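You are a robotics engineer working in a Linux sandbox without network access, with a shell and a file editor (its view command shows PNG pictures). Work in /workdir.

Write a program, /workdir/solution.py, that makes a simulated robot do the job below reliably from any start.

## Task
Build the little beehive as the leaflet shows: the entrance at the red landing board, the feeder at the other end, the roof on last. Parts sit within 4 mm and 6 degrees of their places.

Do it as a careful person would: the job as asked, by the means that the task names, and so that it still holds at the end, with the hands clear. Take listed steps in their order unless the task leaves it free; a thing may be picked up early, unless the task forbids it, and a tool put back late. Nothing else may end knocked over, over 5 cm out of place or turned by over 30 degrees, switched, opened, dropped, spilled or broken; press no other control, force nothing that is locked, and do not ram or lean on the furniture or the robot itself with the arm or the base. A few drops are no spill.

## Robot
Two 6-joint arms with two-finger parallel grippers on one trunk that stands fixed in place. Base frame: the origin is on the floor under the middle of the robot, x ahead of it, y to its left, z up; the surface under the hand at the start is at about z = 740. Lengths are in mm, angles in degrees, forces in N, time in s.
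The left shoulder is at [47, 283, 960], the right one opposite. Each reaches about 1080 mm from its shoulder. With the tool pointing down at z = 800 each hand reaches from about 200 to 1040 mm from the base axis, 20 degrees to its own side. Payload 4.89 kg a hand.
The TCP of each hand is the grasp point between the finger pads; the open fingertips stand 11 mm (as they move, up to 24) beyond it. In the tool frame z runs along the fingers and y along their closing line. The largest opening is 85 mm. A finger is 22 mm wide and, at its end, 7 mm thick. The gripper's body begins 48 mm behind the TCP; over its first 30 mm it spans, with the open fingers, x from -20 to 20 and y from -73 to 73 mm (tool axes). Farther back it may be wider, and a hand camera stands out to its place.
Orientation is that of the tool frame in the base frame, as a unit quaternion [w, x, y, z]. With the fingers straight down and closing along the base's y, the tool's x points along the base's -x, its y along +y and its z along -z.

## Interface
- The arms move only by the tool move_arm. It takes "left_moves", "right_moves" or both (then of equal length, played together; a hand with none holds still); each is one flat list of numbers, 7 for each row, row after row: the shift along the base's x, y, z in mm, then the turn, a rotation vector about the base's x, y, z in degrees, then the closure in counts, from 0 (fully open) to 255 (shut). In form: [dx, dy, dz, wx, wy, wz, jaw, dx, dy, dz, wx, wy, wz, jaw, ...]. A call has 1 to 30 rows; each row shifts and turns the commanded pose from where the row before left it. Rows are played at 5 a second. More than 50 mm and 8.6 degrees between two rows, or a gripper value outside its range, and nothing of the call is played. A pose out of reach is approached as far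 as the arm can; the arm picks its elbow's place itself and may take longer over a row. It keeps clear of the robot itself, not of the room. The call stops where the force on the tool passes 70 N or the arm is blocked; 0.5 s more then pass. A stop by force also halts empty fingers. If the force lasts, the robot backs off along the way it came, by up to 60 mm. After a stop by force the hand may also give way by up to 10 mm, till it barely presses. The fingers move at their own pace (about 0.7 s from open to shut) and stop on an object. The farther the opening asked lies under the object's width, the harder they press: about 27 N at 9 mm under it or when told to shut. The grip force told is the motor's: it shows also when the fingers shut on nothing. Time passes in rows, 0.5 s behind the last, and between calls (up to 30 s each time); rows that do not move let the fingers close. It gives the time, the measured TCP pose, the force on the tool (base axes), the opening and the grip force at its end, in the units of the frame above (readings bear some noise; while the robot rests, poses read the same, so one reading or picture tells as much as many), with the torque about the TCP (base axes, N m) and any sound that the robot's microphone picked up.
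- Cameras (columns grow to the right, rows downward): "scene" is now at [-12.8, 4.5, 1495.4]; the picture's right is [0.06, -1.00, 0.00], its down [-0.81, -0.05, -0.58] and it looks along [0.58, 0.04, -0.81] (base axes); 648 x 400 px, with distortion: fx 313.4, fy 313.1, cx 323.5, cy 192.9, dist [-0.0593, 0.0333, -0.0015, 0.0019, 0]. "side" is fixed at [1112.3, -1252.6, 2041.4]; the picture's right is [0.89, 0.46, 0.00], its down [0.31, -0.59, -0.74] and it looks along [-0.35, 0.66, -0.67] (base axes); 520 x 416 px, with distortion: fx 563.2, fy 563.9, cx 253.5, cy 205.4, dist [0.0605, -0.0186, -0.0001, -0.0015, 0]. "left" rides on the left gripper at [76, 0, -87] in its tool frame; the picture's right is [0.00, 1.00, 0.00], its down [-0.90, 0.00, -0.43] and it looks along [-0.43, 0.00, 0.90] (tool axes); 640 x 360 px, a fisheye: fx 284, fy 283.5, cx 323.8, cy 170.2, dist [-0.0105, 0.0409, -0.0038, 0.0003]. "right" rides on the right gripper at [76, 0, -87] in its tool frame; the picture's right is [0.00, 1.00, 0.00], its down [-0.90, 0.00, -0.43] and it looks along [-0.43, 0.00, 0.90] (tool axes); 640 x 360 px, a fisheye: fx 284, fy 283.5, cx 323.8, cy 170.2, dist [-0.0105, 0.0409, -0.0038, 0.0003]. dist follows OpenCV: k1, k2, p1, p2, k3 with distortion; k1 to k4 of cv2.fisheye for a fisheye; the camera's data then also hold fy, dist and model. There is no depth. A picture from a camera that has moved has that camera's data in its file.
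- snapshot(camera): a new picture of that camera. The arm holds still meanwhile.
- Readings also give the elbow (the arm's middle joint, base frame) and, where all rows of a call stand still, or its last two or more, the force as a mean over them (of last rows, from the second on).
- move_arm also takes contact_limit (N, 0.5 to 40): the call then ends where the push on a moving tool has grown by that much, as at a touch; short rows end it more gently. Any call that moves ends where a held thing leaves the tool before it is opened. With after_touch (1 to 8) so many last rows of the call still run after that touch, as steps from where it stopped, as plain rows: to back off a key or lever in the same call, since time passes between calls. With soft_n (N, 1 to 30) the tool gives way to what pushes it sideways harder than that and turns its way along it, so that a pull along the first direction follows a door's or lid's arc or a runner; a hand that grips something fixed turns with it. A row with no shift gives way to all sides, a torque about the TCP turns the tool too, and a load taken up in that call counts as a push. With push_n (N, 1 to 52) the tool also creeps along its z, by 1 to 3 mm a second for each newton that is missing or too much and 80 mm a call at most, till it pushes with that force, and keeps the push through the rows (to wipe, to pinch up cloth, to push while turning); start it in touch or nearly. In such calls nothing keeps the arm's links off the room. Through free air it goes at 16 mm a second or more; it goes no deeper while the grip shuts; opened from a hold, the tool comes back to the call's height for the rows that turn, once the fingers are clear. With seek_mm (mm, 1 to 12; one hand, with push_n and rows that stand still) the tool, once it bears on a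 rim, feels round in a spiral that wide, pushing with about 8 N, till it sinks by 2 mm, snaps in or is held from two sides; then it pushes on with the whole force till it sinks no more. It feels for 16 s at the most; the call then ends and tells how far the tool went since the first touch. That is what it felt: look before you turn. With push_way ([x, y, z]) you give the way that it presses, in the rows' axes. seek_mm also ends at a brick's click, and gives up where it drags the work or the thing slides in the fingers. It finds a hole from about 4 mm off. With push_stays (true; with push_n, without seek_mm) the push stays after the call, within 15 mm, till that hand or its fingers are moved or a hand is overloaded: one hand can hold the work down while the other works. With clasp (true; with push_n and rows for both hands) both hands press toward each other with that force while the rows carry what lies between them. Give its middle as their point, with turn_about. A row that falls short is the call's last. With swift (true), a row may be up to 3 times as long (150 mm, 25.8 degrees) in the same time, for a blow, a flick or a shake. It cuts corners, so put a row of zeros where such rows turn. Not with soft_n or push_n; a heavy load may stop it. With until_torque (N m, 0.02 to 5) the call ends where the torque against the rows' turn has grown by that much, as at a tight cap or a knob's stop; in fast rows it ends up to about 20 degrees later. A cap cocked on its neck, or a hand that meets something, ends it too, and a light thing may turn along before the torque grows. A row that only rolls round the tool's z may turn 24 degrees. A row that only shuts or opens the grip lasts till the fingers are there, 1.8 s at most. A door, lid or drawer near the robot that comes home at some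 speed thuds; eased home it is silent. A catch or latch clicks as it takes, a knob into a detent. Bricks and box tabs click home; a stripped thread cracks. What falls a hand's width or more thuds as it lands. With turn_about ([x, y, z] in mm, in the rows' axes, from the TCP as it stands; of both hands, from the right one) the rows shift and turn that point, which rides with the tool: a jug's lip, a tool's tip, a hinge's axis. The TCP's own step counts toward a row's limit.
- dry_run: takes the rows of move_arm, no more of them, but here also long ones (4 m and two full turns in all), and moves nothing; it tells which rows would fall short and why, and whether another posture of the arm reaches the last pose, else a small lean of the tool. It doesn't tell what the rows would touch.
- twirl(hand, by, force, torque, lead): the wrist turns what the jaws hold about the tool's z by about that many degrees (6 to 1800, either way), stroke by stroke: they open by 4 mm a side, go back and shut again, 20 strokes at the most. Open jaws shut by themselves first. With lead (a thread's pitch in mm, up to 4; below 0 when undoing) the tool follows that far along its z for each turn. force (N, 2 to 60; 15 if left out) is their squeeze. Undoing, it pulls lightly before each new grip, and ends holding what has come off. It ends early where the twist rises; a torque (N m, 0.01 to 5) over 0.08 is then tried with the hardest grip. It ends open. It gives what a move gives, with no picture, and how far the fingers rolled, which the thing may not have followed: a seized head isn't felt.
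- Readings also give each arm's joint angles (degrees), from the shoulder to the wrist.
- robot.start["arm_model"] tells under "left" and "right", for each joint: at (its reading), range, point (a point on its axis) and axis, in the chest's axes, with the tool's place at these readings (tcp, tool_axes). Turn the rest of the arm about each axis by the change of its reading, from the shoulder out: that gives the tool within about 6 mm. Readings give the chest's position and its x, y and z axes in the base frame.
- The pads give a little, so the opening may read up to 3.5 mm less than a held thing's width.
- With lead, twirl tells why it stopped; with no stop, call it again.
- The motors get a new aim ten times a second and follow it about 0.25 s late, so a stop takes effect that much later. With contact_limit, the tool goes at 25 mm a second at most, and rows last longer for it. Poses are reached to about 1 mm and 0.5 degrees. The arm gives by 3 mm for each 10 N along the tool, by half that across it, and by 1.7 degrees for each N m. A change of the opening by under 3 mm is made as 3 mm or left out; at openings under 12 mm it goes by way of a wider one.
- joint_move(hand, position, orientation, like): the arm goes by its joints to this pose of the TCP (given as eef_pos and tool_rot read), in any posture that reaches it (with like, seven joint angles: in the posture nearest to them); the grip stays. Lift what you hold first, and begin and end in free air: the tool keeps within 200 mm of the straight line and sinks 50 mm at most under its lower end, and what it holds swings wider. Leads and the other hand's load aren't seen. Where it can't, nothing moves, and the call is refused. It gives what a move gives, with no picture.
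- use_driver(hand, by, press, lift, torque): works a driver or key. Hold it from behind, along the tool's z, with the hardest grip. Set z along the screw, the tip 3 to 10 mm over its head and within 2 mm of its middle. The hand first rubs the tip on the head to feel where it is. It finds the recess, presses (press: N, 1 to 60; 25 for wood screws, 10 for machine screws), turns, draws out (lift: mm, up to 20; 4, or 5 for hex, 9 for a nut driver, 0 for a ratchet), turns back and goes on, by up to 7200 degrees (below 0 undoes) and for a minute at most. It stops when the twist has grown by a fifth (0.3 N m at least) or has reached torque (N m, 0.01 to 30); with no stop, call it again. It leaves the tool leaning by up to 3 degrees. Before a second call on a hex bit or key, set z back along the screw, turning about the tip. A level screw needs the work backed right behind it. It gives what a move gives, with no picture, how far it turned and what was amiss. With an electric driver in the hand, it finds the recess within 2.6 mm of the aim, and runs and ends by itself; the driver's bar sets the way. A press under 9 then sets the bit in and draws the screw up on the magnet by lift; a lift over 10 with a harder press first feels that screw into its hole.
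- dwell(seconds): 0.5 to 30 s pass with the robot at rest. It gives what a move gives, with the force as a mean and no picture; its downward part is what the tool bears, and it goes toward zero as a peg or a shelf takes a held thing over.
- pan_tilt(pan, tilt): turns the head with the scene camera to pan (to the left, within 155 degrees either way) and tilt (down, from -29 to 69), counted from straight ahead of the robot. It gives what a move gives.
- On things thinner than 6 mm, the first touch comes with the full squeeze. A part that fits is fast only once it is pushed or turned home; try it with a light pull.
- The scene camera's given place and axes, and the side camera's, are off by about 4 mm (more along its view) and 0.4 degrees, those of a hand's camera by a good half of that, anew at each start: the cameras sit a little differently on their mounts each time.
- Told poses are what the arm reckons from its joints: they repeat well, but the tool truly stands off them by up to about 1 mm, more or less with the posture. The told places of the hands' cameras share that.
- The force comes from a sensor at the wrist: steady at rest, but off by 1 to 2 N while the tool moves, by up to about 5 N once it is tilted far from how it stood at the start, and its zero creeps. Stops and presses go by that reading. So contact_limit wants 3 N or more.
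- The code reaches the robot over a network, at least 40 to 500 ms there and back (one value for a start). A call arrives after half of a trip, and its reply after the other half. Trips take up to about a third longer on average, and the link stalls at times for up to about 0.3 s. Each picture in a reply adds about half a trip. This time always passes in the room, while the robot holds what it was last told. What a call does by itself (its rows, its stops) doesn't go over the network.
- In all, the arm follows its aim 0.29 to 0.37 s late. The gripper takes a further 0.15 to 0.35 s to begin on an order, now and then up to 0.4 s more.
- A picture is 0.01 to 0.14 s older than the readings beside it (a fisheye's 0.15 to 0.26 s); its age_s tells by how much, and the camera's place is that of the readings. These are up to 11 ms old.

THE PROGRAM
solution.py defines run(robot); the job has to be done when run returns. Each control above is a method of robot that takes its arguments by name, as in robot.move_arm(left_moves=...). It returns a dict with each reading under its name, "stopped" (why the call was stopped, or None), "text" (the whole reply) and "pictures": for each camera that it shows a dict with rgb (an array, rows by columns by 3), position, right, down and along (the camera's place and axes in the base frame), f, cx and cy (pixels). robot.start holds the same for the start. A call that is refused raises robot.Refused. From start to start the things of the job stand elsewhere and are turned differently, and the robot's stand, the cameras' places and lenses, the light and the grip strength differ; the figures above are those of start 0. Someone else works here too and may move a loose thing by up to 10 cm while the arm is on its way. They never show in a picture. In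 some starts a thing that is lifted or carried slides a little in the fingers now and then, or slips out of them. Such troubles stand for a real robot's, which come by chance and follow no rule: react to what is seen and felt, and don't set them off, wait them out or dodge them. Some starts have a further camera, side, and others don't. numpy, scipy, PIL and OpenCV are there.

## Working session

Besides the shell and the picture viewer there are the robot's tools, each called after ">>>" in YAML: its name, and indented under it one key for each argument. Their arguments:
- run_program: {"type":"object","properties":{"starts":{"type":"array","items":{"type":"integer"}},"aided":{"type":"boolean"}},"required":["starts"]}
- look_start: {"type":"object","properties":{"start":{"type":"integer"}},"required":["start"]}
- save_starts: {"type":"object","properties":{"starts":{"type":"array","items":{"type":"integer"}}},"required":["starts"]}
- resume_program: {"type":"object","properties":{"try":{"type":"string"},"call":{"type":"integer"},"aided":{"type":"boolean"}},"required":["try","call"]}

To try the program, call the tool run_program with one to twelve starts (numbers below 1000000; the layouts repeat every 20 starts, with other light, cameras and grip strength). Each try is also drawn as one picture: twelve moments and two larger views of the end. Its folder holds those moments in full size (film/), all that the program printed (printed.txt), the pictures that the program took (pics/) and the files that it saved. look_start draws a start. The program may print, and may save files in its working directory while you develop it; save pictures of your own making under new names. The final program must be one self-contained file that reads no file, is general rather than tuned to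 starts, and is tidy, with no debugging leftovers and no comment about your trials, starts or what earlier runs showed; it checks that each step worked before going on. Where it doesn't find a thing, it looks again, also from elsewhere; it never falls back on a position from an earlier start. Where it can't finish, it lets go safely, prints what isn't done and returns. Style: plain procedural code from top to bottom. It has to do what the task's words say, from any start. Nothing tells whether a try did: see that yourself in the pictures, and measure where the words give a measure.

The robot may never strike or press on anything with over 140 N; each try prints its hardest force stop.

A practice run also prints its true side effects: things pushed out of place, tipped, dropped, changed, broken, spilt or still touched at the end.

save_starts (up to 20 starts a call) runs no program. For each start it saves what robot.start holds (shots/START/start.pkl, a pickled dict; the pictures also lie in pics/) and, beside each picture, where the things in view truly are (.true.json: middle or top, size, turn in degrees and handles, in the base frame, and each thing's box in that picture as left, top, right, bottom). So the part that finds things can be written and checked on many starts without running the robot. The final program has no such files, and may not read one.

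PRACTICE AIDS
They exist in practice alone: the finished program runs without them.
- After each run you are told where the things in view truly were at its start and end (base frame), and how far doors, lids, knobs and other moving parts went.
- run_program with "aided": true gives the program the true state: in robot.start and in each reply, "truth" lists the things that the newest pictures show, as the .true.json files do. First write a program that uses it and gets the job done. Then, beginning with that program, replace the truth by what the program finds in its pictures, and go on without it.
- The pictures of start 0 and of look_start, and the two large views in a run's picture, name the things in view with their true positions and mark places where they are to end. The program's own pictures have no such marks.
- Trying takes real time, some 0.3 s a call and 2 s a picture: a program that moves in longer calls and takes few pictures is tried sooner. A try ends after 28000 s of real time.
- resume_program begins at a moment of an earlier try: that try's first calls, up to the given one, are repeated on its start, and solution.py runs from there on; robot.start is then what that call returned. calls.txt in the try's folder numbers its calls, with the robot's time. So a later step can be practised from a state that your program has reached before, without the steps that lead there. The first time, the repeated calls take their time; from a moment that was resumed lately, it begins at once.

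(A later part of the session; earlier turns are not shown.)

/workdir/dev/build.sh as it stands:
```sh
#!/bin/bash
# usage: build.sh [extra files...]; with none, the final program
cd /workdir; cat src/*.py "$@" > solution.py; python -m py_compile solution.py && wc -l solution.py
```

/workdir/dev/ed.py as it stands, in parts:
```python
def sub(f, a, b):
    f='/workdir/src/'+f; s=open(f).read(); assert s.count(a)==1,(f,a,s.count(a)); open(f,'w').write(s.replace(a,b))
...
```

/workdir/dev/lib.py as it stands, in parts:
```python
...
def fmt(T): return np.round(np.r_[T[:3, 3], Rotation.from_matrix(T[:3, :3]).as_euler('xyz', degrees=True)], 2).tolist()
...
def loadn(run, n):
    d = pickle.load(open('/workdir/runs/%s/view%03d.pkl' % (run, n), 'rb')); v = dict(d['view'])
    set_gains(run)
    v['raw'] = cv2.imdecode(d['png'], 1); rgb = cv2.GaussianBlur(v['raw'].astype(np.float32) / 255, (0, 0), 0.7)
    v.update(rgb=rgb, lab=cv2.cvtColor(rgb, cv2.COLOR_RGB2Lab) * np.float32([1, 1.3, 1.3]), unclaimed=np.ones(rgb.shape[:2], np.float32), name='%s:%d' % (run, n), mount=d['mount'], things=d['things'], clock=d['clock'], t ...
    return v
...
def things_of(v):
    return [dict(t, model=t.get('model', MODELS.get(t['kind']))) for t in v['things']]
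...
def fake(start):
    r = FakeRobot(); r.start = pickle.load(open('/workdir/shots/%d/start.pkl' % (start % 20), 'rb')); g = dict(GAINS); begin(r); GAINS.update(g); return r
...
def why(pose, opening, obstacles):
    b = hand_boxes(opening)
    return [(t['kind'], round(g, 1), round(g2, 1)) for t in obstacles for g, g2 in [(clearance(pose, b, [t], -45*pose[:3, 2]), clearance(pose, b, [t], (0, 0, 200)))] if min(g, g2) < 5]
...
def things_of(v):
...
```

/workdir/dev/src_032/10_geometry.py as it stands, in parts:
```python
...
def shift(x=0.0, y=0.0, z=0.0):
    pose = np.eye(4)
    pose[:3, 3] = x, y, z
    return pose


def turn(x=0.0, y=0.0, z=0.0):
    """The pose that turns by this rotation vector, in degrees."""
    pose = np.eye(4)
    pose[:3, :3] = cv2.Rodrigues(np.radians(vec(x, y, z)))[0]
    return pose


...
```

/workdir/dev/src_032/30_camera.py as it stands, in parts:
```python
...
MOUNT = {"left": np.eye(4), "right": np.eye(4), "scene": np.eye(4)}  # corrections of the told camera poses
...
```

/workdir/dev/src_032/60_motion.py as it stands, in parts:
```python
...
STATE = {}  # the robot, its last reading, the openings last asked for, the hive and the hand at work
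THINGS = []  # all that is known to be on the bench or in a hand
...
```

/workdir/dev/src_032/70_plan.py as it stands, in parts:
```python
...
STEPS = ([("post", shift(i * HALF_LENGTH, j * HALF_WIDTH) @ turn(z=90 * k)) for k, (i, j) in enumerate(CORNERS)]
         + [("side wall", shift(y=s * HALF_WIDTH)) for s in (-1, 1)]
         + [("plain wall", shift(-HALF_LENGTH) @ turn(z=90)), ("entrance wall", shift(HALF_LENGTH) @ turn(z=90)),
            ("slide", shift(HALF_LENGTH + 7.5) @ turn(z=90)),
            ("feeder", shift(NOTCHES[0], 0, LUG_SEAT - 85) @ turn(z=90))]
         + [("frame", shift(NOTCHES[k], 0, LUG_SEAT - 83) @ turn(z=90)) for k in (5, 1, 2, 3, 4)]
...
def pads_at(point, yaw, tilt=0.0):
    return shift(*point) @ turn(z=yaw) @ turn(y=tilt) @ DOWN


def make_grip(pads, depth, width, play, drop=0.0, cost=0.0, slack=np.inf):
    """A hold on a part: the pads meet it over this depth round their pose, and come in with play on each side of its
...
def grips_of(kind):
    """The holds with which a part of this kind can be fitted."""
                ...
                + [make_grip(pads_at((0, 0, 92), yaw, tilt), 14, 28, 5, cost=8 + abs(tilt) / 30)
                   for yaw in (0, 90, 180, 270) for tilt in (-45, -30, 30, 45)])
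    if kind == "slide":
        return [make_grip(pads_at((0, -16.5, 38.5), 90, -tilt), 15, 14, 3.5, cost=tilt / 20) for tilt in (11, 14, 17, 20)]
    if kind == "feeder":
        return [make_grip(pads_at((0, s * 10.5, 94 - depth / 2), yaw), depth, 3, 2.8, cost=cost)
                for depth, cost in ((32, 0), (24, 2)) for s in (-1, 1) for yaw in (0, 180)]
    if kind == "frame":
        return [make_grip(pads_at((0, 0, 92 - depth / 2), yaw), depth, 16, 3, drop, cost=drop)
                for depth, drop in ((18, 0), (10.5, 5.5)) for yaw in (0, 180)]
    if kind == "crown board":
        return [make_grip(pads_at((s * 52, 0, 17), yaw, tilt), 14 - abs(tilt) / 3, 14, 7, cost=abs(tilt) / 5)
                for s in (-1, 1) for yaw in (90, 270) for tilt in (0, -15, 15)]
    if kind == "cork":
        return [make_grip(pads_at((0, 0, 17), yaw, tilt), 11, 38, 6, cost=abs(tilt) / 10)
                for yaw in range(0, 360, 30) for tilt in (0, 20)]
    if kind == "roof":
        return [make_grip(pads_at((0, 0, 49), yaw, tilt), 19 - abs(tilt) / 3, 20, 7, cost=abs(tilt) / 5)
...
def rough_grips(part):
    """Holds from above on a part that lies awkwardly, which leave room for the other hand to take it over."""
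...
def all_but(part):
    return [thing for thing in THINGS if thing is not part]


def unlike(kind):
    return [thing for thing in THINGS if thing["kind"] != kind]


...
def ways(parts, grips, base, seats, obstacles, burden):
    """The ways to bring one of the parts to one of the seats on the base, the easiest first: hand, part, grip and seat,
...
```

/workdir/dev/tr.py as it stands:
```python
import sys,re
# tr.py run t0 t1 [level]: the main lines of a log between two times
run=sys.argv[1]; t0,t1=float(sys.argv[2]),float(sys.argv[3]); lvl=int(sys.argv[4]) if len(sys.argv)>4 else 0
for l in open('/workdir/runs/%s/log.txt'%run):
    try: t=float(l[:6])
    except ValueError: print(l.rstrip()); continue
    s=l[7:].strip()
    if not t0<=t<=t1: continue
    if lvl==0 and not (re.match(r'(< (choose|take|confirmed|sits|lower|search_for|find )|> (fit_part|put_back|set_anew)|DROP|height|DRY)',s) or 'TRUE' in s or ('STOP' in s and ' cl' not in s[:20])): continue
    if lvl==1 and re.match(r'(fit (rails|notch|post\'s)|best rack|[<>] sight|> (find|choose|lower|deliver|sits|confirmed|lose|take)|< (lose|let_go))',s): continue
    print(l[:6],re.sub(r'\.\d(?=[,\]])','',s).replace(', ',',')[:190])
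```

```bash
cd /workdir && grep -v "  fit \|best " runs/033_start227/log.txt | cut -c1-200 | sed -n 1,140p
```

```text
1869.7  > fit_part (frame, [54.0, 0.0, 17.5, 0.0, 0.0, 90.0])
1869.7   > search_for (frame)
1872.5    . 1 r 10  [414.2, -89.4, 1059.9] err [-0.2, -0.3, -0.2] [-0.1, 0.2, 0.3] F [0.1, -0.1, -0.1] [0.01, 0.01, 0.0] w 85.0 0.0 
1872.5    LOOK 201 right 
1876.7    . 3 r 16  [414.3, -89.3, 1059.9] err [-0.1, -0.2, -0.2] [-0.3, 0.0, -0.5] F [0.1, 0.0, -0.3] [0.02, 0.03, -0.01] w 85.0 0.0 
1876.7    LOOK 202 right 
1880.8    . 5 r 16  [414.3, -89.2, 1060.1] err [-0.1, -0.1, 0.0] [0.0, 0.0, 0.4] F [0.1, -0.1, 0.3] [0.02, 0.01, -0.03] w 85.0 0.0 
1880.8    LOOK 203 right 
1880.8    > find 
1880.8    < find (frame[191.6, -222.6, 773.8, 30.3, 15.0, 98.2]m0.55, frame[481.9, -271.7, 773.7, 27.5, 0.4, -179.9]m0.40)
1880.8    > confirmed (frame, frame[191.6, -222.6, 773.8, 30.3, 15.0, 98.2]m0.55, (view, view, view))
1917.6     . 7 r 30  [246.7, -242.7, 1060.2] err [-0.3, 0.3, 0.1] [-0.2, 0.3, -0.1] F [-0.5, 0.0, 2.9] [-0.08, -0.18, 0.01] w 85.0 0.0 
1919.9     . 8 r 8  [247.2, -242.9, 943.7] err [0.2, 0.1, -0.0] [0.2, -0.4, -0.1] F [-0.5, 0.1, 3.1] [-0.1, -0.19, 0.02] w 85.0 0.0 
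1919.9     LOOK 204 right 
1926.9     . 10 r 30  [180.7, -175.9, 943.8] err [1.4, -0.6, 0.1] [-0.1, -0.5, 0.1] F [1.0, -0.5, -2.5] [-0.02, -0.01, -0.05] w 85.0 0.0 
1928.2     . 11 r 3  [178.8, -175.1, 943.9] err [-0.5, 0.2, 0.2] [0.1, 0.0, 0.1] F [1.5, -0.3, -2.2] [-0.01, 0.1, -0.07] w 85.0 0.0 
1928.2     LOOK 205 right 
1932.9     . 13 r 19  [247.4, -174.9, 943.5] err [0.4, 0.4, -0.2] [0.1, -0.1, 0.1] F [0.3, 1.0, -0.7] [-0.17, 0.08, 0.02] w 85.0 0.0 
1932.9     LOOK 206 right 
1932.9     > find 
1932.9     < find ()
1932.9    < confirmed False post rack[319.8, -177.0, 756.7, 0.0, -0.0, -90.1]m0.48
1932.9    > confirmed (frame, frame[481.9, -271.7, 773.7, 27.5, 0.4, -179.9]m0.40, (view, view, view))
1969.7     . 15 r 30  [449.5, -258.2, 946.3] err [0.5, -1.1, 0.2] [0.0, -0.3, -0.1] F [-0.5, -0.1, 2.1] [-0.03, -0.18, 0.02] w 85.0 0.0 
1973.0     . 16 r 13  [515.2, -284.1, 946.1] err [-0.3, 0.2, 0.0] [-0.2, 0.0, 0.1] F [-0.6, 0.1, 2.5] [-0.09, -0.18, 0.01] w 85.0 0.0 
1973.0     LOOK 207 right 
1977.5     . 18 r 18  [447.2, -284.2, 945.9] err [-0.5, 0.1, -0.2] [0.0, -0.2, -0.0] F [0.4, -1.1, 1.0] [0.12, 0.06, 0.07] w 85.0 0.0 
1977.5     LOOK 208 right 
1982.3     . 20 r 19  [447.9, -215.9, 946.2] err [0.2, 0.6, 0.1] [0.1, 0.1, -0.0] F [0.9, -0.7, -2.6] [0.03, 0.02, -0.04] w 85.0 0.0 
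1982.3     LOOK 209 right 
1987.0     . 22 r 19  [516.0, -216.2, 946.1] err [0.5, 0.3, 0.0] [-0.1, -0.2, 0.0] F [0.0, 0.9, -1.0] [-0.16, 0.05, 0.03] w 85.0 0.0 
1987.0     LOOK 210 right 
1987.0     > find 
1987.0     < find (frame[482.5, -241.5, 764.0, 6.9, 0.1, 179.8]m0.41)
1987.0    < confirmed True frame[482.5, -239.9, 763.9, 5.9, 0.1, 179.8]m0.42
1987.0   < search_for True
1987.0   > choose 
1987.0   < choose None
1987.0   > choose 
1987.0   < choose None
1987.0   > choose 
1987.0   < choose None
1987.0   > choose 
1987.0   < choose None
1987.0   > stand_up (frame[482.5, -239.9, 763.9, 5.9, 0.1, 179.8]m0.42)
1987.0    > choose 
1987.0    < choose (right, frame[482.5, -239.9, 763.9, 5.9, 0.1, 179.8]m0.42, grip[-0.0, 3.2, 122.9, 179.9, 5.9, 90.0], [0.0, 0.0, 0.0, 0.0, 0.0, 0.0])
2024.0    . 25 r 30  [483.0, -228.0, 946.1] err [-2.0, 1.4, 0.0] [0.1, -0.4, -0.0] F [-0.1, -0.1, 0.1] [0.06, -0.02, 0.01] w 0.0 23.0 
2026.2    . 26 r 7  [482.5, -230.2, 916.5] err [0.1, 0.3, 0.1] [-0.1, 0.4, -0.2] F [-0.2, 0.2, 0.6] [-0.02, -0.03, -0.01] w 0.0 22.0 
2029.2    . 27 r 12 cl4 [482.9, -230.0, 886.5] err [0.5, 0.5, 0.1] [-0.2, -0.1, 0.3] F [0.2, -0.3, 0.2] [0.06, 0.03, 0.01] w 0.0 22.0 
2032.1    . 28 r 18 cl3 [482.4, -229.9, 880.2] err [-0.0, 0.6, 5.8] [0.2, -0.1, -0.3] F [0.2, -0.3, 1.1] [0.07, 0.0, 0.01] w 0.0 22.0 STOP row 11 (right hand):  row's li
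2035.0    . 29 r 11  [482.4, -239.5, 879.8] err [-0.1, -0.1, -0.9] [-0.0, -0.2, 0.2] F [-0.3, -0.4, 4.8] [-0.03, -0.01, 0.0] w 0.0 19.0 
2037.7    . 30 r 10  [482.5, -239.8, 907.7] err [0.1, -0.3, -2.1] [0.1, 0.1, 0.0] F [-0.1, -0.1, -0.2] [0.03, -0.03, 0.01] w 0.0 22.0 
2037.7   < stand_up None
2037.7   > lose (frame[482.5, -239.9, 763.9, 5.9, 0.1, 179.8]m0.42)
2037.7    > search_for (frame, [482.5, -239.9, 763.9, 5.9, 0.1, 179.8])
2041.2     . 31 r 14  [482.9, -239.9, 1060.1] err [0.4, 0.0, 0.0] [-0.3, 0.2, 0.2] F [0.0, 0.0, -0.2] [0.01, 0.03, 0.01] w 85.0 0.0 
2041.2     LOOK 211 right 
2045.3     . 33 r 16  [482.7, -239.9, 1060.1] err [0.2, 0.0, 0.0] [-0.2, 0.1, -0.0] F [-0.2, -0.4, -0.1] [0.08, -0.01, 0.01] w 85.0 0.0 
2045.3     LOOK 212 right 
2049.4     . 35 r 16  [482.7, -239.8, 1060.4] err [0.2, 0.1, 0.3] [-0.2, -0.0, -0.0] F [0.0, -0.3, 0.0] [0.07, -0.01, 0.01] w 85.0 0.0 
2049.4     LOOK 213 right 
2049.4     > find 
2049.4     < find (frame[481.7, -237.1, 765.4, 3.3, 0.9, -0.0]m0.43, frame[478.3, -367.9, 827.6, 176.3, 0.1, 89.7]m0.34)
2049.4     > confirmed (frame, frame[481.7, -237.1, 765.4, 3.3, 0.9, -0.0]m0.43, (view, view, view))
2086.3      . 37 r 30  [517.4, -274.0, 1060.5] err [1.2, -0.4, 0.1] [-0.1, 0.2, 0.3] F [-0.8, 0.1, 2.3] [-0.1, -0.19, 0.01] w 85.0 0.0 
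2088.6      . 38 r 8  [516.4, -273.4, 942.8] err [0.2, 0.2, -0.0] [-0.1, -0.1, -0.3] F [-0.5, 0.2, 2.8] [-0.1, -0.17, 0.04] w 85.0 0.0 
2088.6      LOOK 214 right 
2093.3      . 40 r 19  [447.8, -274.3, 942.7] err [-0.7, -0.7, -0.1] [0.2, -0.3, 0.0] F [0.1, -1.2, 0.8] [0.17, 0.02, 0.04] w 85.0 0.0 
2093.3      LOOK 215 right 
2098.0      . 42 r 19  [449.0, -205.9, 943.4] err [0.5, -0.1, 0.6] [0.1, -0.1, 0.3] F [1.4, -0.9, -2.5] [0.06, 0.09, -0.07] w 85.0 0.0 
2098.0      LOOK 216 right 
2102.7      . 44 r 19  [515.5, -205.7, 942.0] err [-0.7, 0.1, -0.8] [0.0, -0.1, -0.2] F [-0.5, 1.1, -0.6] [-0.15, -0.07, 0.05] w 85.0 0.0 
2102.7      LOOK 217 right 
2102.7      > find 
2102.7      < find (frame[482.9, -245.3, 763.8, 1.7, 0.0, 179.8]m0.43)
2102.7     < confirmed True frame[482.9, -241.6, 763.7, 0.6, 0.0, -0.2]m0.46
2102.7    < search_for True
2102.7   < lose None
2102.7   > choose 
2102.7   < choose (right, frame[482.9, -241.6, 763.7, 0.6, 0.0, -0.2]m0.46, grip[-0.0, 0.0, 105.9, 180.0, 0.0, 180.0], [54.0, 0.0, 17.5, 0.0, 0.0, 90.0])
2102.7   > measure_hive (right)
2139.8    . 47 r 30  [487.0, -100.0, 973.0] err [-0.7, 1.5, -0.1] [-0.1, -0.2, 0.1] F [0.1, -0.1, -0.2] [0.05, -0.01, -0.01] w 85.0 0.0 
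2141.8    . 48 r 7  [484.6, -89.4, 973.4] err [0.2, -0.3, 0.3] [0.1, 0.2, -0.2] F [0.1, -0.1, 0.0] [0.04, 0.02, -0.02] w 85.0 0.0 
2141.8    LOOK 218 right 
2148.8    . 50 r 30  [484.5, -89.3, 973.2] err [0.1, -0.2, 0.1] [0.3, 0.3, 0.2] F [0.0, 0.2, 0.2] [-0.01, 0.03, 0.02] w 85.0 0.0 
2148.8    LOOK 219 right 
2148.8   < measure_hive None
2148.8   > take (right, frame[482.9, -241.6, 763.7, 0.6, 0.0, -0.2]m0.46, grip[-0.0, 0.0, 105.9, 180.0, 0.0, 180.0])
2155.6    . 52 r 21  [483.5, -243.0, 915.0] err [0.6, 0.0, 0.4] [0.1, -0.3, 0.1] F [0.0, 0.2, 0.3] [0.0, -0.02, 0.01] w 85.0 0.0 
2155.6    > grasp (right, frame[482.9, -241.6, 763.7, 0.6, 0.0, -0.2]m0.46, grip[-0.0, 0.0, 105.9, 180.0, 0.0, 180.0])
2155.6     LOOK 220 right 
2158.3     . 54 r 4  [483.5, -242.9, 915.0] err [0.0, 0.1, 0.0] [-0.0, 0.0, 0.0] F [-0.3, 0.1, 0.4] [0.01, -0.05, 0.01] w 21.4 0.0 
2160.4     . 55 r 7  [483.0, -242.8, 884.0] err [-0.2, -0.1, -0.0] [0.2, 0.1, 0.1] F [0.0, 0.1, 0.5] [0.0, 0.0, 0.01] w 21.4 0.0 
2162.7     . 56 r 8 cl6 [483.2, -242.3, 869.1] err [0.0, 0.2, -0.4] [-0.2, 0.2, -0.4] F [0.2, 0.1, 0.3] [0.01, 0.02, 0.0] w 21.4 0.0 
2164.6     . 57 r 4  [483.1, -242.3, 869.2] err [-0.1, 0.0, 0.1] [-0.0, -0.0, -0.0] F [0.1, 0.0, 0.5] [0.05, 0.02, 0.01] w 16.0 29.0 
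2164.6    < grasp True frame[0.0, 0.0, 105.5, 180.0, 0.0, 180.0]m0.74
2166.5    . 58 r 6  [483.0, -242.5, 894.2] err [-0.1, -0.2, 0.0] [-0.0, -0.1, -0.0] F [0.0, 0.1, -0.8] [0.03, 0.0, -0.03] w 16.0 29.0 
2166.5   < take True frame[0.0, 0.0, 105.5, 180.0, 0.0, 180.0]m0.74
2166.5   > deliver (frame[0.0, 0.0, 105.5, 180.0, 0.0, 180.0]m0.74, floor[484.1, -89.4, 763.9, 0.0, -0.0, -90.0], [54.0, 0.0, 17.5, 0.0, 0.0, 90.0])
2166.5    > lower (frame[0.0, 0.0, 105.5, 180.0, 0.0, 180.0]m0.74, floor[484.1, -89.4, 763.9, 0.0, -0.0, -90.0], [54.0, 0.0, 17.5, 0.0, 0.0, 90.0])
2169.8     . 59 r 13  [484.1, -143.1, 1018.0] err [0.0, 0.3, -0.4] [0.0, 0.2, 0.4] F [0.4, -0.1, -0.2] [0.06, 0.07, -0.01] w 16.0 28.0 
2169.8     > sight (frame[0.0, 0.0, 105.5, 180.0, 0.0, 180.0]m0.74, floor[484.1, -89.4, 763.9, 0.0, -0.0, -90.0])
2169.8      LOOK 221 right TRUE comb frame off [0.1, 0.1, 0.5] yaw -90.5 tilt 1
2169.8     < sight True
2176.6     . 61 r 16 cl8 [484.4, -144.1, 908.3] err [0.7, -0.3, -0.4] [-0.2, -0.2, -0.2] F [-0.3, 0.0, 0.3] [0.03, -0.03, 0.0] w 16.0 29.0 
2176.6     > sight (frame[-0.1, 0.4, 105.7, 180.0, -0.1, -179.9]m0.74, floor[484.1, -89.4, 764.0, 0.0, -0.0, -90.0])
2176.6      LOOK 222 right TRUE comb frame off [-1.0, -1.1, 0.4] yaw -89.8 tilt 1
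2176.6     < sight True
2179.9     . 63 r 6 cl8 [484.7, -144.1, 900.8] err [0.4, -0.5, 0.0] [0.4, -0.2, 0.2] F [0.0, 0.3, -0.1] [-0.01, 0.0, 0.0] w 16.0 28.0 
2182.6     . 64 r 10 cl8 [483.8, -143.5, 892.9] err [-0.5, 0.1, 0.1] [-0.2, -0.1, -0.3] F [-0.1, 0.1, 0.1] [0.0, 0.0, -0.02] w 16.0 28.0 
2182.6     > sight (frame[0.2, 0.4, 105.7, 180.0, -0.2, -179.9]m0.74, floor[484.5, -89.2, 764.0, 0.0, -0.0, -89.9])
2182.6      LOOK 223 right TRUE comb frame off [-0.1, -0.7, 0.8] yaw -89.8 tilt 1
2182.6     < sight True
2182.6     height 5.66 lean 0.2
2185.0     . 66 r 1 cl10 [483.9, -143.5, 892.8] err [-0.3, 0.2, 0.1] [0.0, 0.4, 0.2] F [0.0, -0.4, 0.1] [0.07, 0.03, -0.01] w 16.0 28.0 
2185.0     height 5.56 lean 0.4
2185.0    < lower True
2185.0    > let_go (frame[0.2, 0.4, 105.6, 180.0, -0.2, -179.9]m0.74)
2186.9     . 67 r 4  [483.9, -143.5, 892.9] err [0.0, 0.0, 0.1] [0.0, -0.0, 0.0] F [-0.1, -0.2, 0.5] [0.05, -0.01, -0.01] w 19.9 0.0 
2189.0     . 68 r 7  [484.1, -143.0, 937.5] err [0.1, 0.5, -0.3] [0.0, -0.1, 0.0] F [-0.2, 0.1, 0.0] [0.01, 0.0, -0.01] w 19.9 0.0 
2191.2     . 69 r 4  [484.1, -143.0, 937.4] err [0.0, 0.0, -0.1] [0.0, 0.0, -0.0] F [-0.2, -0.1, -0.2] [0.03, 0.01, 0.0] w 84.6 0.0 
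2191.2    < let_go None
2191.2    LOOK 224 right 
2191.2    > sits (frame[483.5, -143.1, 787.2, -0.0, 0.3, 0.4]m0.74, floor[484.3, -89.3, 764.1, 0.0, -0.0, -89.8], [54.0, 0.0, 17.5, 0.0, 0.0, 90.0])
2191.2    < sits True frame[484.0, -142.9, 781.5, -0.0, -0.0, 0.2]m0.75
2191.2   < deliver True
2191.2  < fit_part True
2191.2  > park (right)
2197.1   . 71 r 19  [430.6, -600.6, 1079.9] err [0.6, -0.6, -0.2] [0.2, 0.0, -0.1] F [0.0, 0.5, 0.1] [-0.05, 0.01, -0.01] w 84.6 0.0 
2197.1  < park True
2197.1  END real 2058 cpu 574
```

```bash
cd /workdir && sed -n 1054,1104p runs/031_start220/log.txt | grep -v " \. " | cut -c1-200; cat src/50_find.py; grep -n -A22 "def claim_edges" src/*.py
```

```text
 996.8     DROP frame 6 19
1003.3     > sight (frame[-0.0, 0.0, 98.5, 180.0, 0.0, 180.0]m0.77, floor[535.4, 9.4, 763.3, 0.1, 0.0, -90.4])
1003.3      LOOK 98 right TRUE comb frame off [25.2, -68.4, -158.3] yaw -90.0 tilt 0
1003.3      best floor  1 d [-0.7, 0.0, 0.0, -0.0, -0.0, 0.0] sup 0.54
1003.3      best floor  1 d [-0.7, 0.0, 0.0, -0.0, -0.0, 0.0] sup 0.54
1003.3     < sight True
1003.3    < lower False
1003.3    > lose (frame[-0.0, 0.0, 98.5, 180.0, 0.0, 180.0]m0.77)
1003.3     > search_for (frame, [577.8, -228.4, 912.3, 0.2, 0.0, 0.0])
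1008.9      LOOK 99 right 
1013.4      LOOK 100 right 
1017.8      LOOK 101 right 
1017.8      > find 
1017.8      < find (frame[364.4, -323.2, 773.7, 28.4, -0.3, 90.2]m0.40, frame[602.7, -321.7, 761.7, 3.8, 0.3, 178.8]m0.38)
1017.8      > confirmed (frame, frame[364.4, -323.2, 773.7, 28.4, -0.3, 90.2]m0.40, (view, view, view))
1057.4       LOOK 102 right 
1062.5       LOOK 103 right 
1067.8       LOOK 104 right 
1072.9       LOOK 105 right 
1072.9       fit frame  d [-0.18, -0.97, 1.65, 0.07, 0.34, 0.21] sup 0.12 n 861 [365.4, -323.7, 775.4, 28.5, -0.0, 90.5]
1072.9       > find 
1072.9       < find ()
1072.9       fit frame  d [0.13, -0.01, 0.02, -0.02, -0.02, -0.01] sup 0.12 n 861 [365.4, -323.6, 775.4, 28.5, -0.0, 90.5]
1072.9      < confirmed False post rack[370.3, -77.1, 757.2, 0.0, 0.0, -90.0]m0.46
1072.9      > confirmed (frame, frame[602.7, -321.7, 761.7, 3.8, 0.3, 178.8]m0.38, (view, view, view))
1113.5       LOOK 106 right 
1118.6       LOOK 107 right 
1123.6       LOOK 108 right 
1128.7       LOOK 109 right 
1128.7       fit frame  d [-0.22, -3.29, 0.24, -4.33, -0.3, -0.11] sup 0.40 n 526 [602.8, -315.0, 761.9, -0.5, -0.0, 178.7]
1128.7       > find 
1128.7       < find (frame[611.8, -316.4, 738.5, 0.5, 0.0, 178.3]m0.40)
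1128.7       fit frame  d [0.1, -0.52, 0.03, -0.62, 0.05, -0.02] sup 0.40 n 526 [602.8, -313.9, 761.9, -1.1, 0.0, 178.7]
1128.7       fit frame  d [0.04, -0.04, -0.02, -0.05, -0.02, 0.01] sup 0.40 n 228 [611.8, -316.3, 738.5, 0.4, 0.0, 178.4]
1128.7      < confirmed True frame[611.8, -316.3, 738.5, 0.4, 0.0, 178.4]m0.40
# ---------------------------------------------------------------- finding things by colour

COLOURS = {  # ranges of hue, saturation and value; further ranges are for glare and for shade
    "red": [((-20, 14), (0.52, 2), (0.12, 2))],
    "wood": [((21, 42), (0.28, 0.76), (0.3, 2)), ((21, 62), (0.08, 0.5), (0.9, 2)), ((30, 42), (0.45, 0.76), (0.14, 2))],
    "yellow": [((38.5, 62), (0.55, 2), (0.3, 2)), ((44, 64), (0.33, 2), (0.88, 2)), ((37, 62), (0.74, 2), (0.14, 2))],
    "comb": [((37, 64), (0.55, 2), (0.2, 2)), ((30, 64), (0.5, 2), (0.6, 2)), ((42, 64), (0.25, 2), (0.88, 2))],
    "green": [((95, 165), (0.39, 2), (0.08, 2)), ((106, 165), (0.28, 2), (0.08, 2))],
    "blue": [((180, 230), (0.24, 2), (0.12, 2))],
    "grey and blue": [((-90, 400), (-1, 0.3), (0.3, 2)), ((180, 230), (0.24, 2), (0.12, 2))],
    "white": [((-90, 400), (-1, 0.22), (0.3, 2))],
}
FLOOR_COLOUR = vec(0.71, 0.52, 0.32)
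CELL = 2.5  # the pitch of the search grid


def colour_mask(view, colour):
    """For each pixel, from 0 to 1, how well it has this colour."""
    if colour not in view:
        hsv = cv2.cvtColor(view["rgb"] * np.float32(GAINS[view["camera"]]), cv2.COLOR_RGB2HSV)
        hsv[..., 0] = (hsv[..., 0] + 60) % 360 - 60
        softness = np.float32([4, 0.08, 0.1])
        within = [np.minimum(hsv - r[:, 0], r[:, 1] - hsv) / softness for r in np.float32(COLOURS[colour])]
        view[colour] = np.clip(0.5 + np.min(within, 3).max(0), 0, 1)
    return view[colour]


def clear_mask(view):
    """1 for the pixels that show the room, 0 for the lens's border and the hand's own fingers."""
    if "clear" not in view:
        rows, columns = np.indices(view["rgb"].shape[:2])
        view["clear"] = in_picture(view, np.stack([columns, rows], -1), 1).astype(np.float32)
        if view["tool"] is not None:
            for limits in finger_boxes(view["opening"]) + HAND_BODY[:1]:
                pixels = project(view, apply(view["tool"], box_edges(np.array([limits]) + vec(-2, 2))[:, :3]))
                cv2.fillConvexPoly(view["clear"], cv2.convexHull(pixels.astype(np.int32)), 0)
    return view["clear"]


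def balance_colours(views, floor):
    """Sets the gains of the views' camera so that the floor board has its own colour and is not darker."""
    points, colours = apply(floor["pose"], outline(160, 80, 0)[:, :3]), []
    for view in views:
        pixels = project(view, points)[None]
        colours.extend(sample(view["rgb"], pixels)[sample(clear_mask(view), pixels) > 0.9])
    if colours:
        gains = FLOOR_COLOUR / np.maximum(np.median(colours, 0), 0.05)
        GAINS[views[0]["camera"]] = gains / min(1, gains.mean())


def level_maps(views, colour, xs, ys, heights):
    """Maps of a level grid at each height, as means over the views: the colour's share, and the edges' doubled
    direction as a complex number."""
    shares, directions = (np.zeros((len(heights), len(xs), len(ys)), kind) for kind in (np.float32, np.complex64))
    for share, direction, z in zip(shares, directions, heights):
        grid, count = np.stack(np.broadcast_arrays(xs[:, None], ys, z), -1), 0.7
        for view in views:
            pixels = project(view, grid)
            clear = cv2.erode(sample(clear_mask(view), pixels), None)
            lab = sample(view["lab"], pixels)
            dx, dy = (cv2.Sobel(lab, -1, *order, scale=0.25) for order in ((0, 1), (1, 0)))
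            xx, yy, xy = (np.einsum("ijk,ijk->ij", a, b) for a, b in ((dx, dx), (dy, dy), (dx, dy)))
            share += clear * sample(colour_mask(view, colour), pixels)
            unclaimed = cv2.erode(sample(view["unclaimed"], pixels), None)
            direction += clear * unclaimed * (yy - xx - 2j * xy) / (xx + yy + 8.0 ** 2)
            count = count + clear
        share /= count
        direction /= count
    return shares, directions


def top_template(model, rest, depth):
    """Points on the upper faces of a model in this resting pose and samples of its upper edges, down to that depth."""
    corners, up, rng = apply(rest, corners_of(model["boxes"])), rest[2, :3], np.random.default_rng(1)
    top = corners[:, 2].max()
    points = np.c_[rng.uniform(corners.min(0), corners.max(0), (400, 3))[:, :2], np.full(400, top)]
    points[:, 2] -= first_hit(model["boxes"], apply(inv(rest), points), -up)
    edges = model["edges"][np.isinf(first_hit(model["boxes"] + vec(-0.5, 0.5), model["edges"][:, :3] + 2 * up, up))]
    edges = np.c_[apply(rest, edges[:, :3]), edges[:, 3:] @ rest[:3, :3].T]
    edges = edges[(edges[:, 2] > top - depth) & (np.abs(edges[:, 5]) < 0.7)]
    return points[points[:, 2] > top - depth][:40], rng.permutation(edges)[:80]


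def best_places(inner, edges, heights, shares, directions, border, count):
    """The scores, cells and yaws at which a template best suits the maps. A few of its points weed out most places."""
    points, (_, length, width) = np.vstack([inner, edges[:, :3]]), shares.shape
    level, flat = np.abs(points[:, 2:] - heights).argmin(1), points[:, 0] + 1j * points[:, 1]
    stride, margin = (1, 7) if np.abs(flat).max() < 100 else (2, 21)
    likely = cv2.dilate((shares[np.unique(level)].max(0) > 0.45).astype(np.uint8), np.ones((margin, margin)))
    i, j = border + stride * np.array(np.nonzero(likely[border:-border:stride, border:-border:stride]))
    places, best, yaws = i * width + j, np.zeros(len(i)), np.zeros(len(i))
    for yaw in np.arange(0, 360, min(10, 220 / np.abs(flat).max())):
        turned = np.round(flat * np.exp(1j * np.radians(yaw)) / CELL)
        cells = ((level * length + turned.real) * width + turned.imag).astype(int)
        weights = np.exp(-2j * (np.arctan2(edges[:, 4], edges[:, 3]) + np.radians(yaw))).astype(np.complex64)
        kept = np.arange(len(i))
        for every in (8, 3, 1):
            share = shares.take(cells[:len(inner):every, None] + places[kept]).mean(0)
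            kept, share = kept[share > 0.3], share[share > 0.3]
            score = share * (weights[::every] @ directions.take(cells[len(inner)::every, None] + places[kept])).real
            order = np.argsort(-score)[:20 + len(kept) // every]
            kept, score = kept[order], score[order] / len(edges)
        yaws[kept[score > best[kept]]] = yaw
        best[kept] = np.maximum(best[kept], score)
    found = []
    while len(found) < count and best.max(initial=0) > 0.04:
        k = best.argmax()
        found.append((best[k], i[k], j[k], yaws[k]))
        local = apply(turn(z=-yaws[k]), np.c_[i - i[k], j - j[k], 0 * i] * CELL)
        best[(np.abs(local[:, :2]) < np.abs(points[:, :2]).max(0) + 12).all(1)] = 0
    return found


def proposals(views, model, colour, rests, area, count, depth=30):
    """For each resting pose, the poses within the area that best suit the colour and the outline, with their scores."""
    templates = [top_template(model, rest, depth) for rest in rests]
    points = np.vstack([rows[:, :3] for template in templates for rows in template])
    heights, border = 3 * np.unique(np.round(points[:, 2] / 3)), int(np.hypot(*points[:, :2].T).max() / CELL) + 3
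    xs, ys = (np.arange(low - border * CELL, high + border * CELL, CELL) for low, high in area[:2])
    maps = level_maps(views, colour, xs, ys, area[2] + heights)
    return [[(score, shift(xs[i], ys[j], area[2]) @ turn(z=yaw) @ rest)
             for score, i, j, yaw in best_places(*template, heights, *maps, border, count)]
            for rest, template in zip(rests, templates)]


src/40_fit.py:149:def claim_edges(view, things):
src/40_fit.py-150-    """Marks the edges in the view that these things account for, so that they count for nothing else."""
src/40_fit.py-151-    for thing in [thing for thing in things if thing["hand"] in (None, view["camera"])]:
src/40_fit.py-152-        model = MODELS.get("lying " + thing["kind"], thing["model"])
src/40_fit.py-153-        for seen in gather([view], dict(thing, model=model), things, 4):
src/40_fit.py-154-            miss, trust = pull(seen, np.zeros(len(seen["pixels"])), 1.5)
src/40_fit.py-155-            middles = seen["pixels"] + miss[:, None] * seen["normal"]
src/40_fit.py-156-            halves = seen["normal"][:, ::-1] * vec(-1, 1) * 4 * seen["scale"][:, None]
src/40_fit.py-157-            strokes = np.stack([middles - halves, middles + halves], 1)[trust > 0.35]
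src/40_fit.py-158-            cv2.polylines(view["unclaimed"], np.int32(8 * strokes), False, 0, 2, shift=3)
src/40_fit.py-159-    return view
src/40_fit.py-160-
src/40_fit.py-161-
src/40_fit.py-162-def calibrate(hand, views, thing):
src/40_fit.py-163-    """Fits the mount of the hand's camera and the thing's pose together. Each view may have a slight error of its own."""
src/40_fit.py-164-    spread = np.r_[np.repeat([5, 0.5], 3), 10, 10, 10, 0.05, 0.05, 5, np.tile(np.repeat([0.3, 0.02], 3), len(views))]
src/40_fit.py-165-    errors = np.zeros(6 * len(views))
src/40_fit.py-166-    for width in (3.0, 2.0, 1.5, 1.0, 0.8, 0.8):
src/40_fit.py-167-        terms = []
src/40_fit.py-168-        for k, view in enumerate(views):
src/40_fit.py-169-            for seen in gather([view], thing, (), 8):
src/40_fit.py-170-                slope = np.zeros((len(seen["local"]), 2 + len(views), 6))
src/40_fit.py-171-                slope[:, 0] = slope[:, 2 + k] = offset_slopes(seen)
```

```bash
cd /workdir && cat > dev/t84.py <<'E'
exec(open('/workdir/dev/lib.py').read())
v=loadn('031_start220',110); MOUNT.update(v['mount']); fake(220); MOUNT.update(v['mount']); THINGS[:]=things_of(v); STATE['hive']=THINGS[0]
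fr=[t for t in THINGS if t['kind']=='frame']; print([fmt(t['pose']) for t in fr])
p=[t for t in fr if t['pose'][2,3]<745][0]; p['pose']=shift(602.8,-313.9,761.9)@turn(z=178.7)@turn(x=-1.1)
seat=STEPS[12][1]; seats=[seat,seat@turn(z=180)]
def first(*a):
    w=next(ways(*a),None); return w and (w[0][0],w[0][2]['depth'],w[0][2]['opening'],fmt(w[0][2]['pose']))
B={'left':1,'right':0}
print('regular',first([p],grips_of('frame'),STATE['hive'],seats,unlike('frame'),B))
print('rough',first([p],rough_grips(p),p,[shift()],all_but(p),B))
for d in (7.5,7,6.5,6):
    g=[make_grip(pads_at((0, 0, 92 - d / 2), yaw), d, 16, 3, 0, cost=8) for yaw in (0,180)]
    print(d,first([p],g,STATE['hive'],seats,unlike('frame'),B),why(p['pose']@g[0]['pose'],22,all_but(p)), why(STATE['hive']['pose']@seat@g[0]['pose'],20.5,unlike('frame')))
for k in range(10,15):
    seat=STEPS[k][1]
    print(k,[why(shift(z=dr)@STATE['hive']['pose']@seat@make_grip(pads_at((0, 0, 92 - d / 2), 0), d, 16, 3)['pose'],20.5,[STATE['hive']]) for d,dr in((6.5,0),(6.5,2),(10.5,5.5))])
E
python3 dev/t84.py
```

```text
[[601.56, -333.5, 753.09, -0.05, 0.02, -0.13], [601.73, -297.43, 752.94, -0.03, -0.06, -0.07], [611.76, -316.35, 738.45, 0.44, 0.03, 178.35]]
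regular None
rough None
7.5 ('right', 7.5, 22, [0.0, -0.0, 108.87, 180.0, 0.0, -0.0]) [('frame', np.float64(1.1), np.float64(1.1)), ('frame', np.float64(1.8), np.float64(1.8))] [('floor', np.float64(3.8), np.float64(3.7))]
7 ('right', 7, 22, [0.0, -0.0, 109.37, 180.0, 0.0, -0.0]) [('frame', np.float64(1.6), np.float64(1.6)), ('frame', np.float64(2.3), np.float64(2.3))] [('floor', np.float64(3.8), np.float64(3.7))]
6.5 ('right', 6.5, 22, [0.0, -0.0, 109.87, 180.0, 0.0, -0.0]) [('frame', np.float64(2.1), np.float64(2.1)), ('frame', np.float64(2.8), np.float64(2.8))] [('floor', np.float64(3.8), np.float64(3.8))]
6 ('right', 6, 22, [0.0, -0.0, 110.37, 180.0, 0.0, -0.0]) [('frame', np.float64(2.6), np.float64(2.6)), ('frame', np.float64(3.3), np.float64(3.3))] [('floor', np.float64(3.8), np.float64(3.8))]
10 [[('floor', np.float64(-0.4), np.float64(-0.4))], [('floor', np.float64(1.6), np.float64(1.6))], [('floor', np.float64(1.1), np.float64(1.1))]]
11 [[('floor', np.float64(0.1), np.float64(0.1))], [('floor', np.float64(2.1), np.float64(2.1))], [('floor', np.float64(1.6), np.float64(1.6))]]
12 [[('floor', np.float64(3.8), np.float64(3.8))], [('floor', np.float64(3.7), np.float64(3.8))], [('floor', np.float64(3.7), np.float64(3.7))]]
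13 [[], [], []]
14 [[('floor', np.float64(3.8), np.float64(3.8))], [('floor', np.float64(3.8), np.float64(3.8))], [('floor', np.float64(3.8), np.float64(3.8))]]
```

```bash
cd /workdir && python3 - <<'E'
exec(open('dev/ed.py').read())
sub('70_plan.py','''        return [make_grip(pads_at((0, 0, 92 - depth / 2), yaw), depth, 16, 3, drop, cost=drop)
                for depth, drop in ((18, 0), (10.5, 5.5)) for yaw in (0, 180)]''','''        return [make_grip(pads_at((0, 0, 92 - depth / 2), yaw), depth, 16, 3, drop, cost)
                for depth, drop, cost in ((18, 0, 0), (10.5, 5.5, 5.5), (6.5, 2, 18)) for yaw in (0, 180)]''')
E
grep -n -B2 "LOOK 99 " runs/031_start220/log.txt | cut -c1-100; grep -n " 1008\.\| 1009\." runs/031_start220/calls.txt
cat > dev/x5b.py <<'E'
_RESUME = ('031_start220', 99, 12, 15, 'right')
E
dev/build.sh dev/tail.py dev/x5.py dev/x5b.py
```

```text
1065-1003.3     > search_for (frame, [577.8, -228.4, 912.3, 0.2, 0.0, 0.0])
1066-1008.9      . 370 r 19  [578.2, -228.8, 1059.2] err [0.4, -0.4, -0.2] [-0.0, -0.2, -0.4] F [-0.
1067:1008.9      LOOK 99 right 
370:370 1008.9 s move_arm
371:371 1009.1 s snapshot
1945 solution.py
```

>>> resume_program:
  try: "031_start220"
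  call: 371
  aided: true

```text
start 220: the program ran to its end; ended at 2172 s after 241 calls; force stops 0; side effects: none; picture: runs/034_start220/film.png
truly, at the start (base frame, mm): grooved post middle [370.0, 130.0, 810.0], turned -90.0 degrees; grooved post middle [370.0, 72.0, 810.0], turned -90.0 degrees; grooved post middle [370.0, 14.0, 810.0], turned -90.0 degrees; grooved post middle [370.0, -44.0, 810.0], turned -90.0 degrees; notched side wall middle [652.0, 318.0, 803.0], turned -90.0 degrees; notched side wall middle [610.0, 318.0, 803.0], turned -90.0 degrees; plain end wall middle [568.0, 388.0, 803.0], turned -90.0 degrees; entrance wall middle [563.0, 248.0, 803.0], turned -90.0 degrees; entrance slide middle [662.0, 104.0, 747.0], turned -134.0 degrees; syrup feeder middle [602.0, -225.0, 799.0], turned -90.0 degrees; comb frame middle [602.0, -261.0, 800.0], turned -90.0 degrees; comb frame middle [602.0, -297.0, 800.0], turned -90.0 degrees; comb frame middle [602.0, -333.0, 800.0], turned -90.0 degrees; comb frame middle [602.0, -369.0, 800.0], turned -90.0 degrees; comb frame middle [602.0, -405.0, 800.0], turned -90.0 degrees; crown board middle [406.0, -357.0, 752.0], turned -89.0 degrees
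truly, at the end (base frame, mm): grooved post middle [602.0, -108.0, 816.0], turned -92.0 degrees; grooved post middle [468.0, 128.0, 816.0], turned 92.0 degrees; grooved post middle [602.0, 128.0, 815.0], turned 2.0 degrees; grooved post middle [468.0, -108.0, 816.0], turned -179.0 degrees; notched side wall middle [468.0, 10.0, 819.0], turned 90.0 degrees; notched side wall middle [603.0, 9.0, 819.0], turned -90.0 degrees; plain end wall middle [535.0, 128.0, 819.0], turned 0.0 degrees; entrance wall middle [534.0, -113.0, 819.0], turned 0.0 degrees; entrance slide middle [535.0, -124.0, 787.0], turned 0.0 degrees; syrup feeder middle [535.0, 99.0, 827.0], turned 90.0 degrees; comb frame middle [535.0, -80.0, 828.0], turned -91.0 degrees; comb frame middle [603.0, -297.0, 800.0], turned -90.0 degrees; comb frame middle [603.0, -334.0, 800.0], turned -90.0 degrees; comb frame middle [605.0, -314.0, 808.0], turned -91.0 degrees; comb frame middle [535.0, 64.0, 828.0], turned -90.0 degrees; crown board middle [406.0, -357.0, 752.0], turned -89.0 degrees
Not fitted: frame, frame, frame, crown board, cork, roof
```

```bash
cd /workdir && python3 dev/tr.py 034_start220 0 1500 0 | head -40; grep -n -A12 "> grasp" runs/034_start220/log.txt | head -30 | cut -c1-200
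```

```text
1009.1 > fit_part (frame,[-18,0,17,0,0,90])
1009.1 < choose (right,frame[601,-333,753,-0,0,-0]m0.66,grip[-0,0,98,180,0,180],[-18,0,17,0,0,90])
1035.1 < find (frame[601,-330,754,-2,-0,179]m0.65,frame[603,-315,761,-0,-0,-1]m0.54)
1090.0 < find (frame[602,-333,753,0,0,-0]m0.49)
1090.0 < confirmed True frame[602,-332,753,0,0,-0]m0.49
1090.0 < search_for True
1090.0 < take False frame[602,-334,753,-0,0,-0]m0.78
1090.0 < choose (right,frame[602,-332,753,0,0,-0]m0.49,grip[-0,0,98,180,0,180],[-18,0,17,0,0,90])
1165.2 < find (frame[601,-332,754,-1,-0,179]m0.63,frame[602,-317,761,-1,0,-1]m0.53)
1220.1 < find (frame[602,-333,753,0,0,-0]m0.43)
1220.1 < confirmed True frame[602,-333,753,0,0,-0]m0.43
1220.1 < search_for True
1220.1 < take False frame[602,-332,753,0,0,-0]m0.78
1220.1 < choose (right,frame[602,-333,753,0,0,-0]m0.43,grip[-0,0,98,180,0,180],[-18,0,17,0,0,90])
1296.6 < find (frame[601,-330,754,-2,-0,179]m0.66,frame[602,-316,761,-0,0,-1]m0.54)
1351.2 < find (frame[602,-332,754,0,0,-0]m0.49)
1351.2 < confirmed True frame[602,-332,754,-1,-0,179]m0.50
1351.2 < search_for True
1351.2 < take False frame[602,-333,753,0,0,-0]m0.78
1351.2 < choose (right,frame[602,-332,754,-1,-0,179]m0.50,grip[0,-0,98,180,0,-0],[-18,0,17,0,0,-90])
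1426.6 < find (frame[602,-329,754,2,0,-0]m0.67,frame[603,-314,761,0,-0,-1]m0.52)
1481.3 < find (frame[602,-332,753,1,-0,-0]m0.50)
1481.3 < confirmed True frame[602,-332,753,1,-0,-0]m0.50
1481.3 < search_for True
1481.3 < take False frame[602,-332,753,-1,-0,179]m0.77
1481.3 < choose (right,frame[602,-332,753,1,-0,-0]m0.50,grip[-0,0,98,180,0,180],[-18,0,17,0,0,90])
8:1014.8    > grasp (right, frame[601.6, -333.5, 753.1, -0.1, 0.0, -0.1]m0.66, grip[-0.0, 0.0, 98.4, 180.0, 0.0, 180.0])
9-1014.8     LOOK 201 right 
10-1014.8     fit frame  d [1.13, -0.57, 0.06, 0.0, 0.01, -0.11] sup 0.78 n 65 [602.7, -334.1, 753.1, -0.1, 0.0, -0.2]
11-1017.8     . 4 r 4  [601.4, -333.6, 896.7] err [0.0, 0.0, 0.0] [0.0, 0.0, -0.1] F [-0.5, 0.3, 0.8] [-0.03, -0.07, 0.01] w 22.5 0.0 
12-1019.5     . 5 r 4  [602.0, -333.4, 877.5] err [-0.7, 0.6, 4.0] [0.1, 0.2, 0.1] F [-3.9, -0.2, 11.7] [0.22, 0.03, 0.03] w 22.9 1.0 
13-1021.1     . 6 r 4  [603.2, -334.9, 892.1] err [0.5, -1.0, -4.4] [-0.2, 0.3, 0.1] F [0.1, 0.3, 0.0] [-0.04, 0.02, 0.0] w 22.5 0.0 
14-1021.1    < grasp False frame[602.7, -334.1, 753.1, -0.1, 0.0, -0.2]m0.78
15-1021.1    > lose (frame[602.7, -334.1, 753.1, -0.1, 0.0, -0.2]m0.78)
16-1021.1     > search_for (frame, [602.7, -334.1, 753.1, -0.1, 0.0, -0.2])
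17-1026.2      . 7 r 21  [603.3, -333.4, 1059.7] err [0.6, 0.7, 0.3] [0.2, -0.0, -0.4] F [-0.3, -0.3, 1.1] [0.05, -0.05, 0.01] w 84.8 0.0 
18-1026.2      LOOK 202 right 
19-1030.7      . 9 r 16  [602.5, -334.4, 1059.4] err [-0.2, -0.3, 0.0] [-0.0, -0.2, 0.3] F [0.2, -0.3, 0.7] [0.04, 0.03, 0.0] w 84.8 0.0 
20-1030.7      LOOK 203 right 
--
58:1143.8    > grasp (right, frame[602.0, -332.9, 753.9, 0.9, 0.0, -0.2]m0.49, grip[-0.0, 0.0, 98.4, 180.0, 0.0, 180.0])
59-1143.8     LOOK 211 right 
60-1143.8     fit frame  d [0.31, 0.06, -0.06, -0.0, 0.01, -0.0] sup 0.78 n 65 [602.3, -332.9, 753.9, 0.9, 0.1, -0.2]
61-1146.5     . 30 r 4  [602.2, -334.6, 897.6] err [0.0, 0.0, 0.0] [0.0, 0.0, 0.0] F [0.2, -0.3, 2.0] [0.04, 0.04, 0.01] w 22.1 0.0 
62-1148.2     . 31 r 4  [603.0, -335.1, 877.4] err [0.6, -0.4, 3.2] [0.5, -0.1, 0.2] F [-4.1, -0.4, 9.9] [0.12, -0.06, 0.0] w 22.1 0.0 
63-1149.5     . 32 r 11 cl6 [603.2, -335.0, 877.5] err [0.8, -0.7, 25.3] [0.3, -0.1, 0.2] F [-0.7, -0.2, 2.6] [0.03, -0.11, 0.0] w 22.1 0.0 STOP row 3 (right hand):  row's lin
64-1151.2     . 33 r 4  [602.2, -334.4, 896.9] err [-0.3, 0.6, -0.3] [-0.4, -0.0, -0.2] F [-0.5, -0.5, 0.3] [0.07, -0.06, 0.0] w 22.1 0.0 
65-1151.2    < grasp False frame[602.3, -332.9, 753.9, 0.9, 0.1, -0.2]m0.78
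66-1151.2    > lose (frame[602.3, -332.9, 753.9, 0.9, 0.1, -0.2]m0.78)
67-1151.2     > search_for (frame, [602.3, -332.9, 753.9, 0.9, 0.1, -0.2])
68-1156.3      . 34 r 21  [602.1, -333.6, 1059.4] err [-0.2, -0.7, -0.4] [0.1, 0.2, 0.0] F [-0.4, -0.5, 0.6] [0.07, -0.06, 0.01] w 85.3 0.0 
69-1156.3      LOOK 212 right 
70-1160.8      . 36 r 16  [602.3, -332.9, 1059.4] err [-0.0, -0.0, -0.4] [-0.0, 0.1, 0.1] F [0.0, 0.0, 0.7] [0.01, 0.0, 0.0] w 85.3 0.0 
--
110:1275.0    > grasp (right, frame[602.0, -333.3, 753.8, 0.6, 0.1, -0.3]m0.43, grip[-0.0, 0.0, 98.4, 180.0, 0.0, 180.0])
111-1275.0     LOOK 221 right 
```

```bash
cd /workdir && cat > dev/x5b.py <<'E'
_RESUME = ('031_start220', 98, 12, 15, 'right')
E
dev/build.sh dev/tail.py dev/x5.py dev/x5b.py
```

```text
1945 solution.py
```

>>> resume_program:
  try: "031_start220"
  call: 371
  aided: true

```text
start 220: the program ran to its end; ended at 1309 s after 85 calls; force stops 0; side effects: none; picture: runs/035_start220/film.png
truly, at the start (base frame, mm): grooved post middle [370.0, 130.0, 810.0], turned -90.0 degrees; grooved post middle [370.0, 72.0, 810.0], turned -90.0 degrees; grooved post middle [370.0, 14.0, 810.0], turned -90.0 degrees; grooved post middle [370.0, -44.0, 810.0], turned -90.0 degrees; notched side wall middle [652.0, 318.0, 803.0], turned -90.0 degrees; notched side wall middle [610.0, 318.0, 803.0], turned -90.0 degrees; plain end wall middle [568.0, 388.0, 803.0], turned -90.0 degrees; entrance wall middle [563.0, 248.0, 803.0], turned -90.0 degrees; entrance slide middle [662.0, 104.0, 747.0], turned -134.0 degrees; syrup feeder middle [602.0, -225.0, 799.0], turned -90.0 degrees; comb frame middle [602.0, -261.0, 800.0], turned -90.0 degrees; comb frame middle [602.0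, -297.0, 800.0], turned -90.0 degrees; comb frame middle [602.0, -333.0, 800.0], turned -90.0 degrees; comb frame middle [602.0, -369.0, 800.0], turned -90.0 degrees; comb frame middle [602.0, -405.0, 800.0], turned -90.0 degrees; crown board middle [406.0, -357.0, 752.0], turned -89.0 degrees
truly, at the end (base frame, mm): grooved post middle [602.0, -108.0, 815.0], turned -92.0 degrees; grooved post middle [468.0, 128.0, 815.0], turned 92.0 degrees; grooved post middle [602.0, 128.0, 815.0], turned 2.0 degrees; grooved post middle [468.0, -108.0, 815.0], turned -179.0 degrees; notched side wall middle [468.0, 10.0, 819.0], turned 90.0 degrees; notched side wall middle [603.0, 9.0, 819.0], turned -90.0 degrees; plain end wall middle [535.0, 128.0, 819.0], turned 0.0 degrees; entrance wall middle [534.0, -113.0, 819.0], turned 0.0 degrees; entrance slide middle [535.0, -124.0, 787.0], turned 0.0 degrees; syrup feeder middle [535.0, 99.0, 827.0], turned 90.0 degrees; comb frame middle [535.0, -80.0, 828.0], turned -91.0 degrees; comb frame middle [535.0, -44.0, 828.0], turned -90.0 degrees; comb frame middle [535.0, -9.0, 828.0], turned -90.0 degrees; comb frame middle [535.0, 27.0, 828.0], turned -90.0 degrees; comb frame middle [535.0, 64.0, 828.0], turned -90.0 degrees; crown board middle [406.0, -357.0, 752.0], turned -89.0 degrees
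Not fitted: crown board, cork, roof
```

```bash
cd /workdir && cp -r src dev/src_036 && dev/build.sh dev/tail.py
```

```text
1917 solution.py
```

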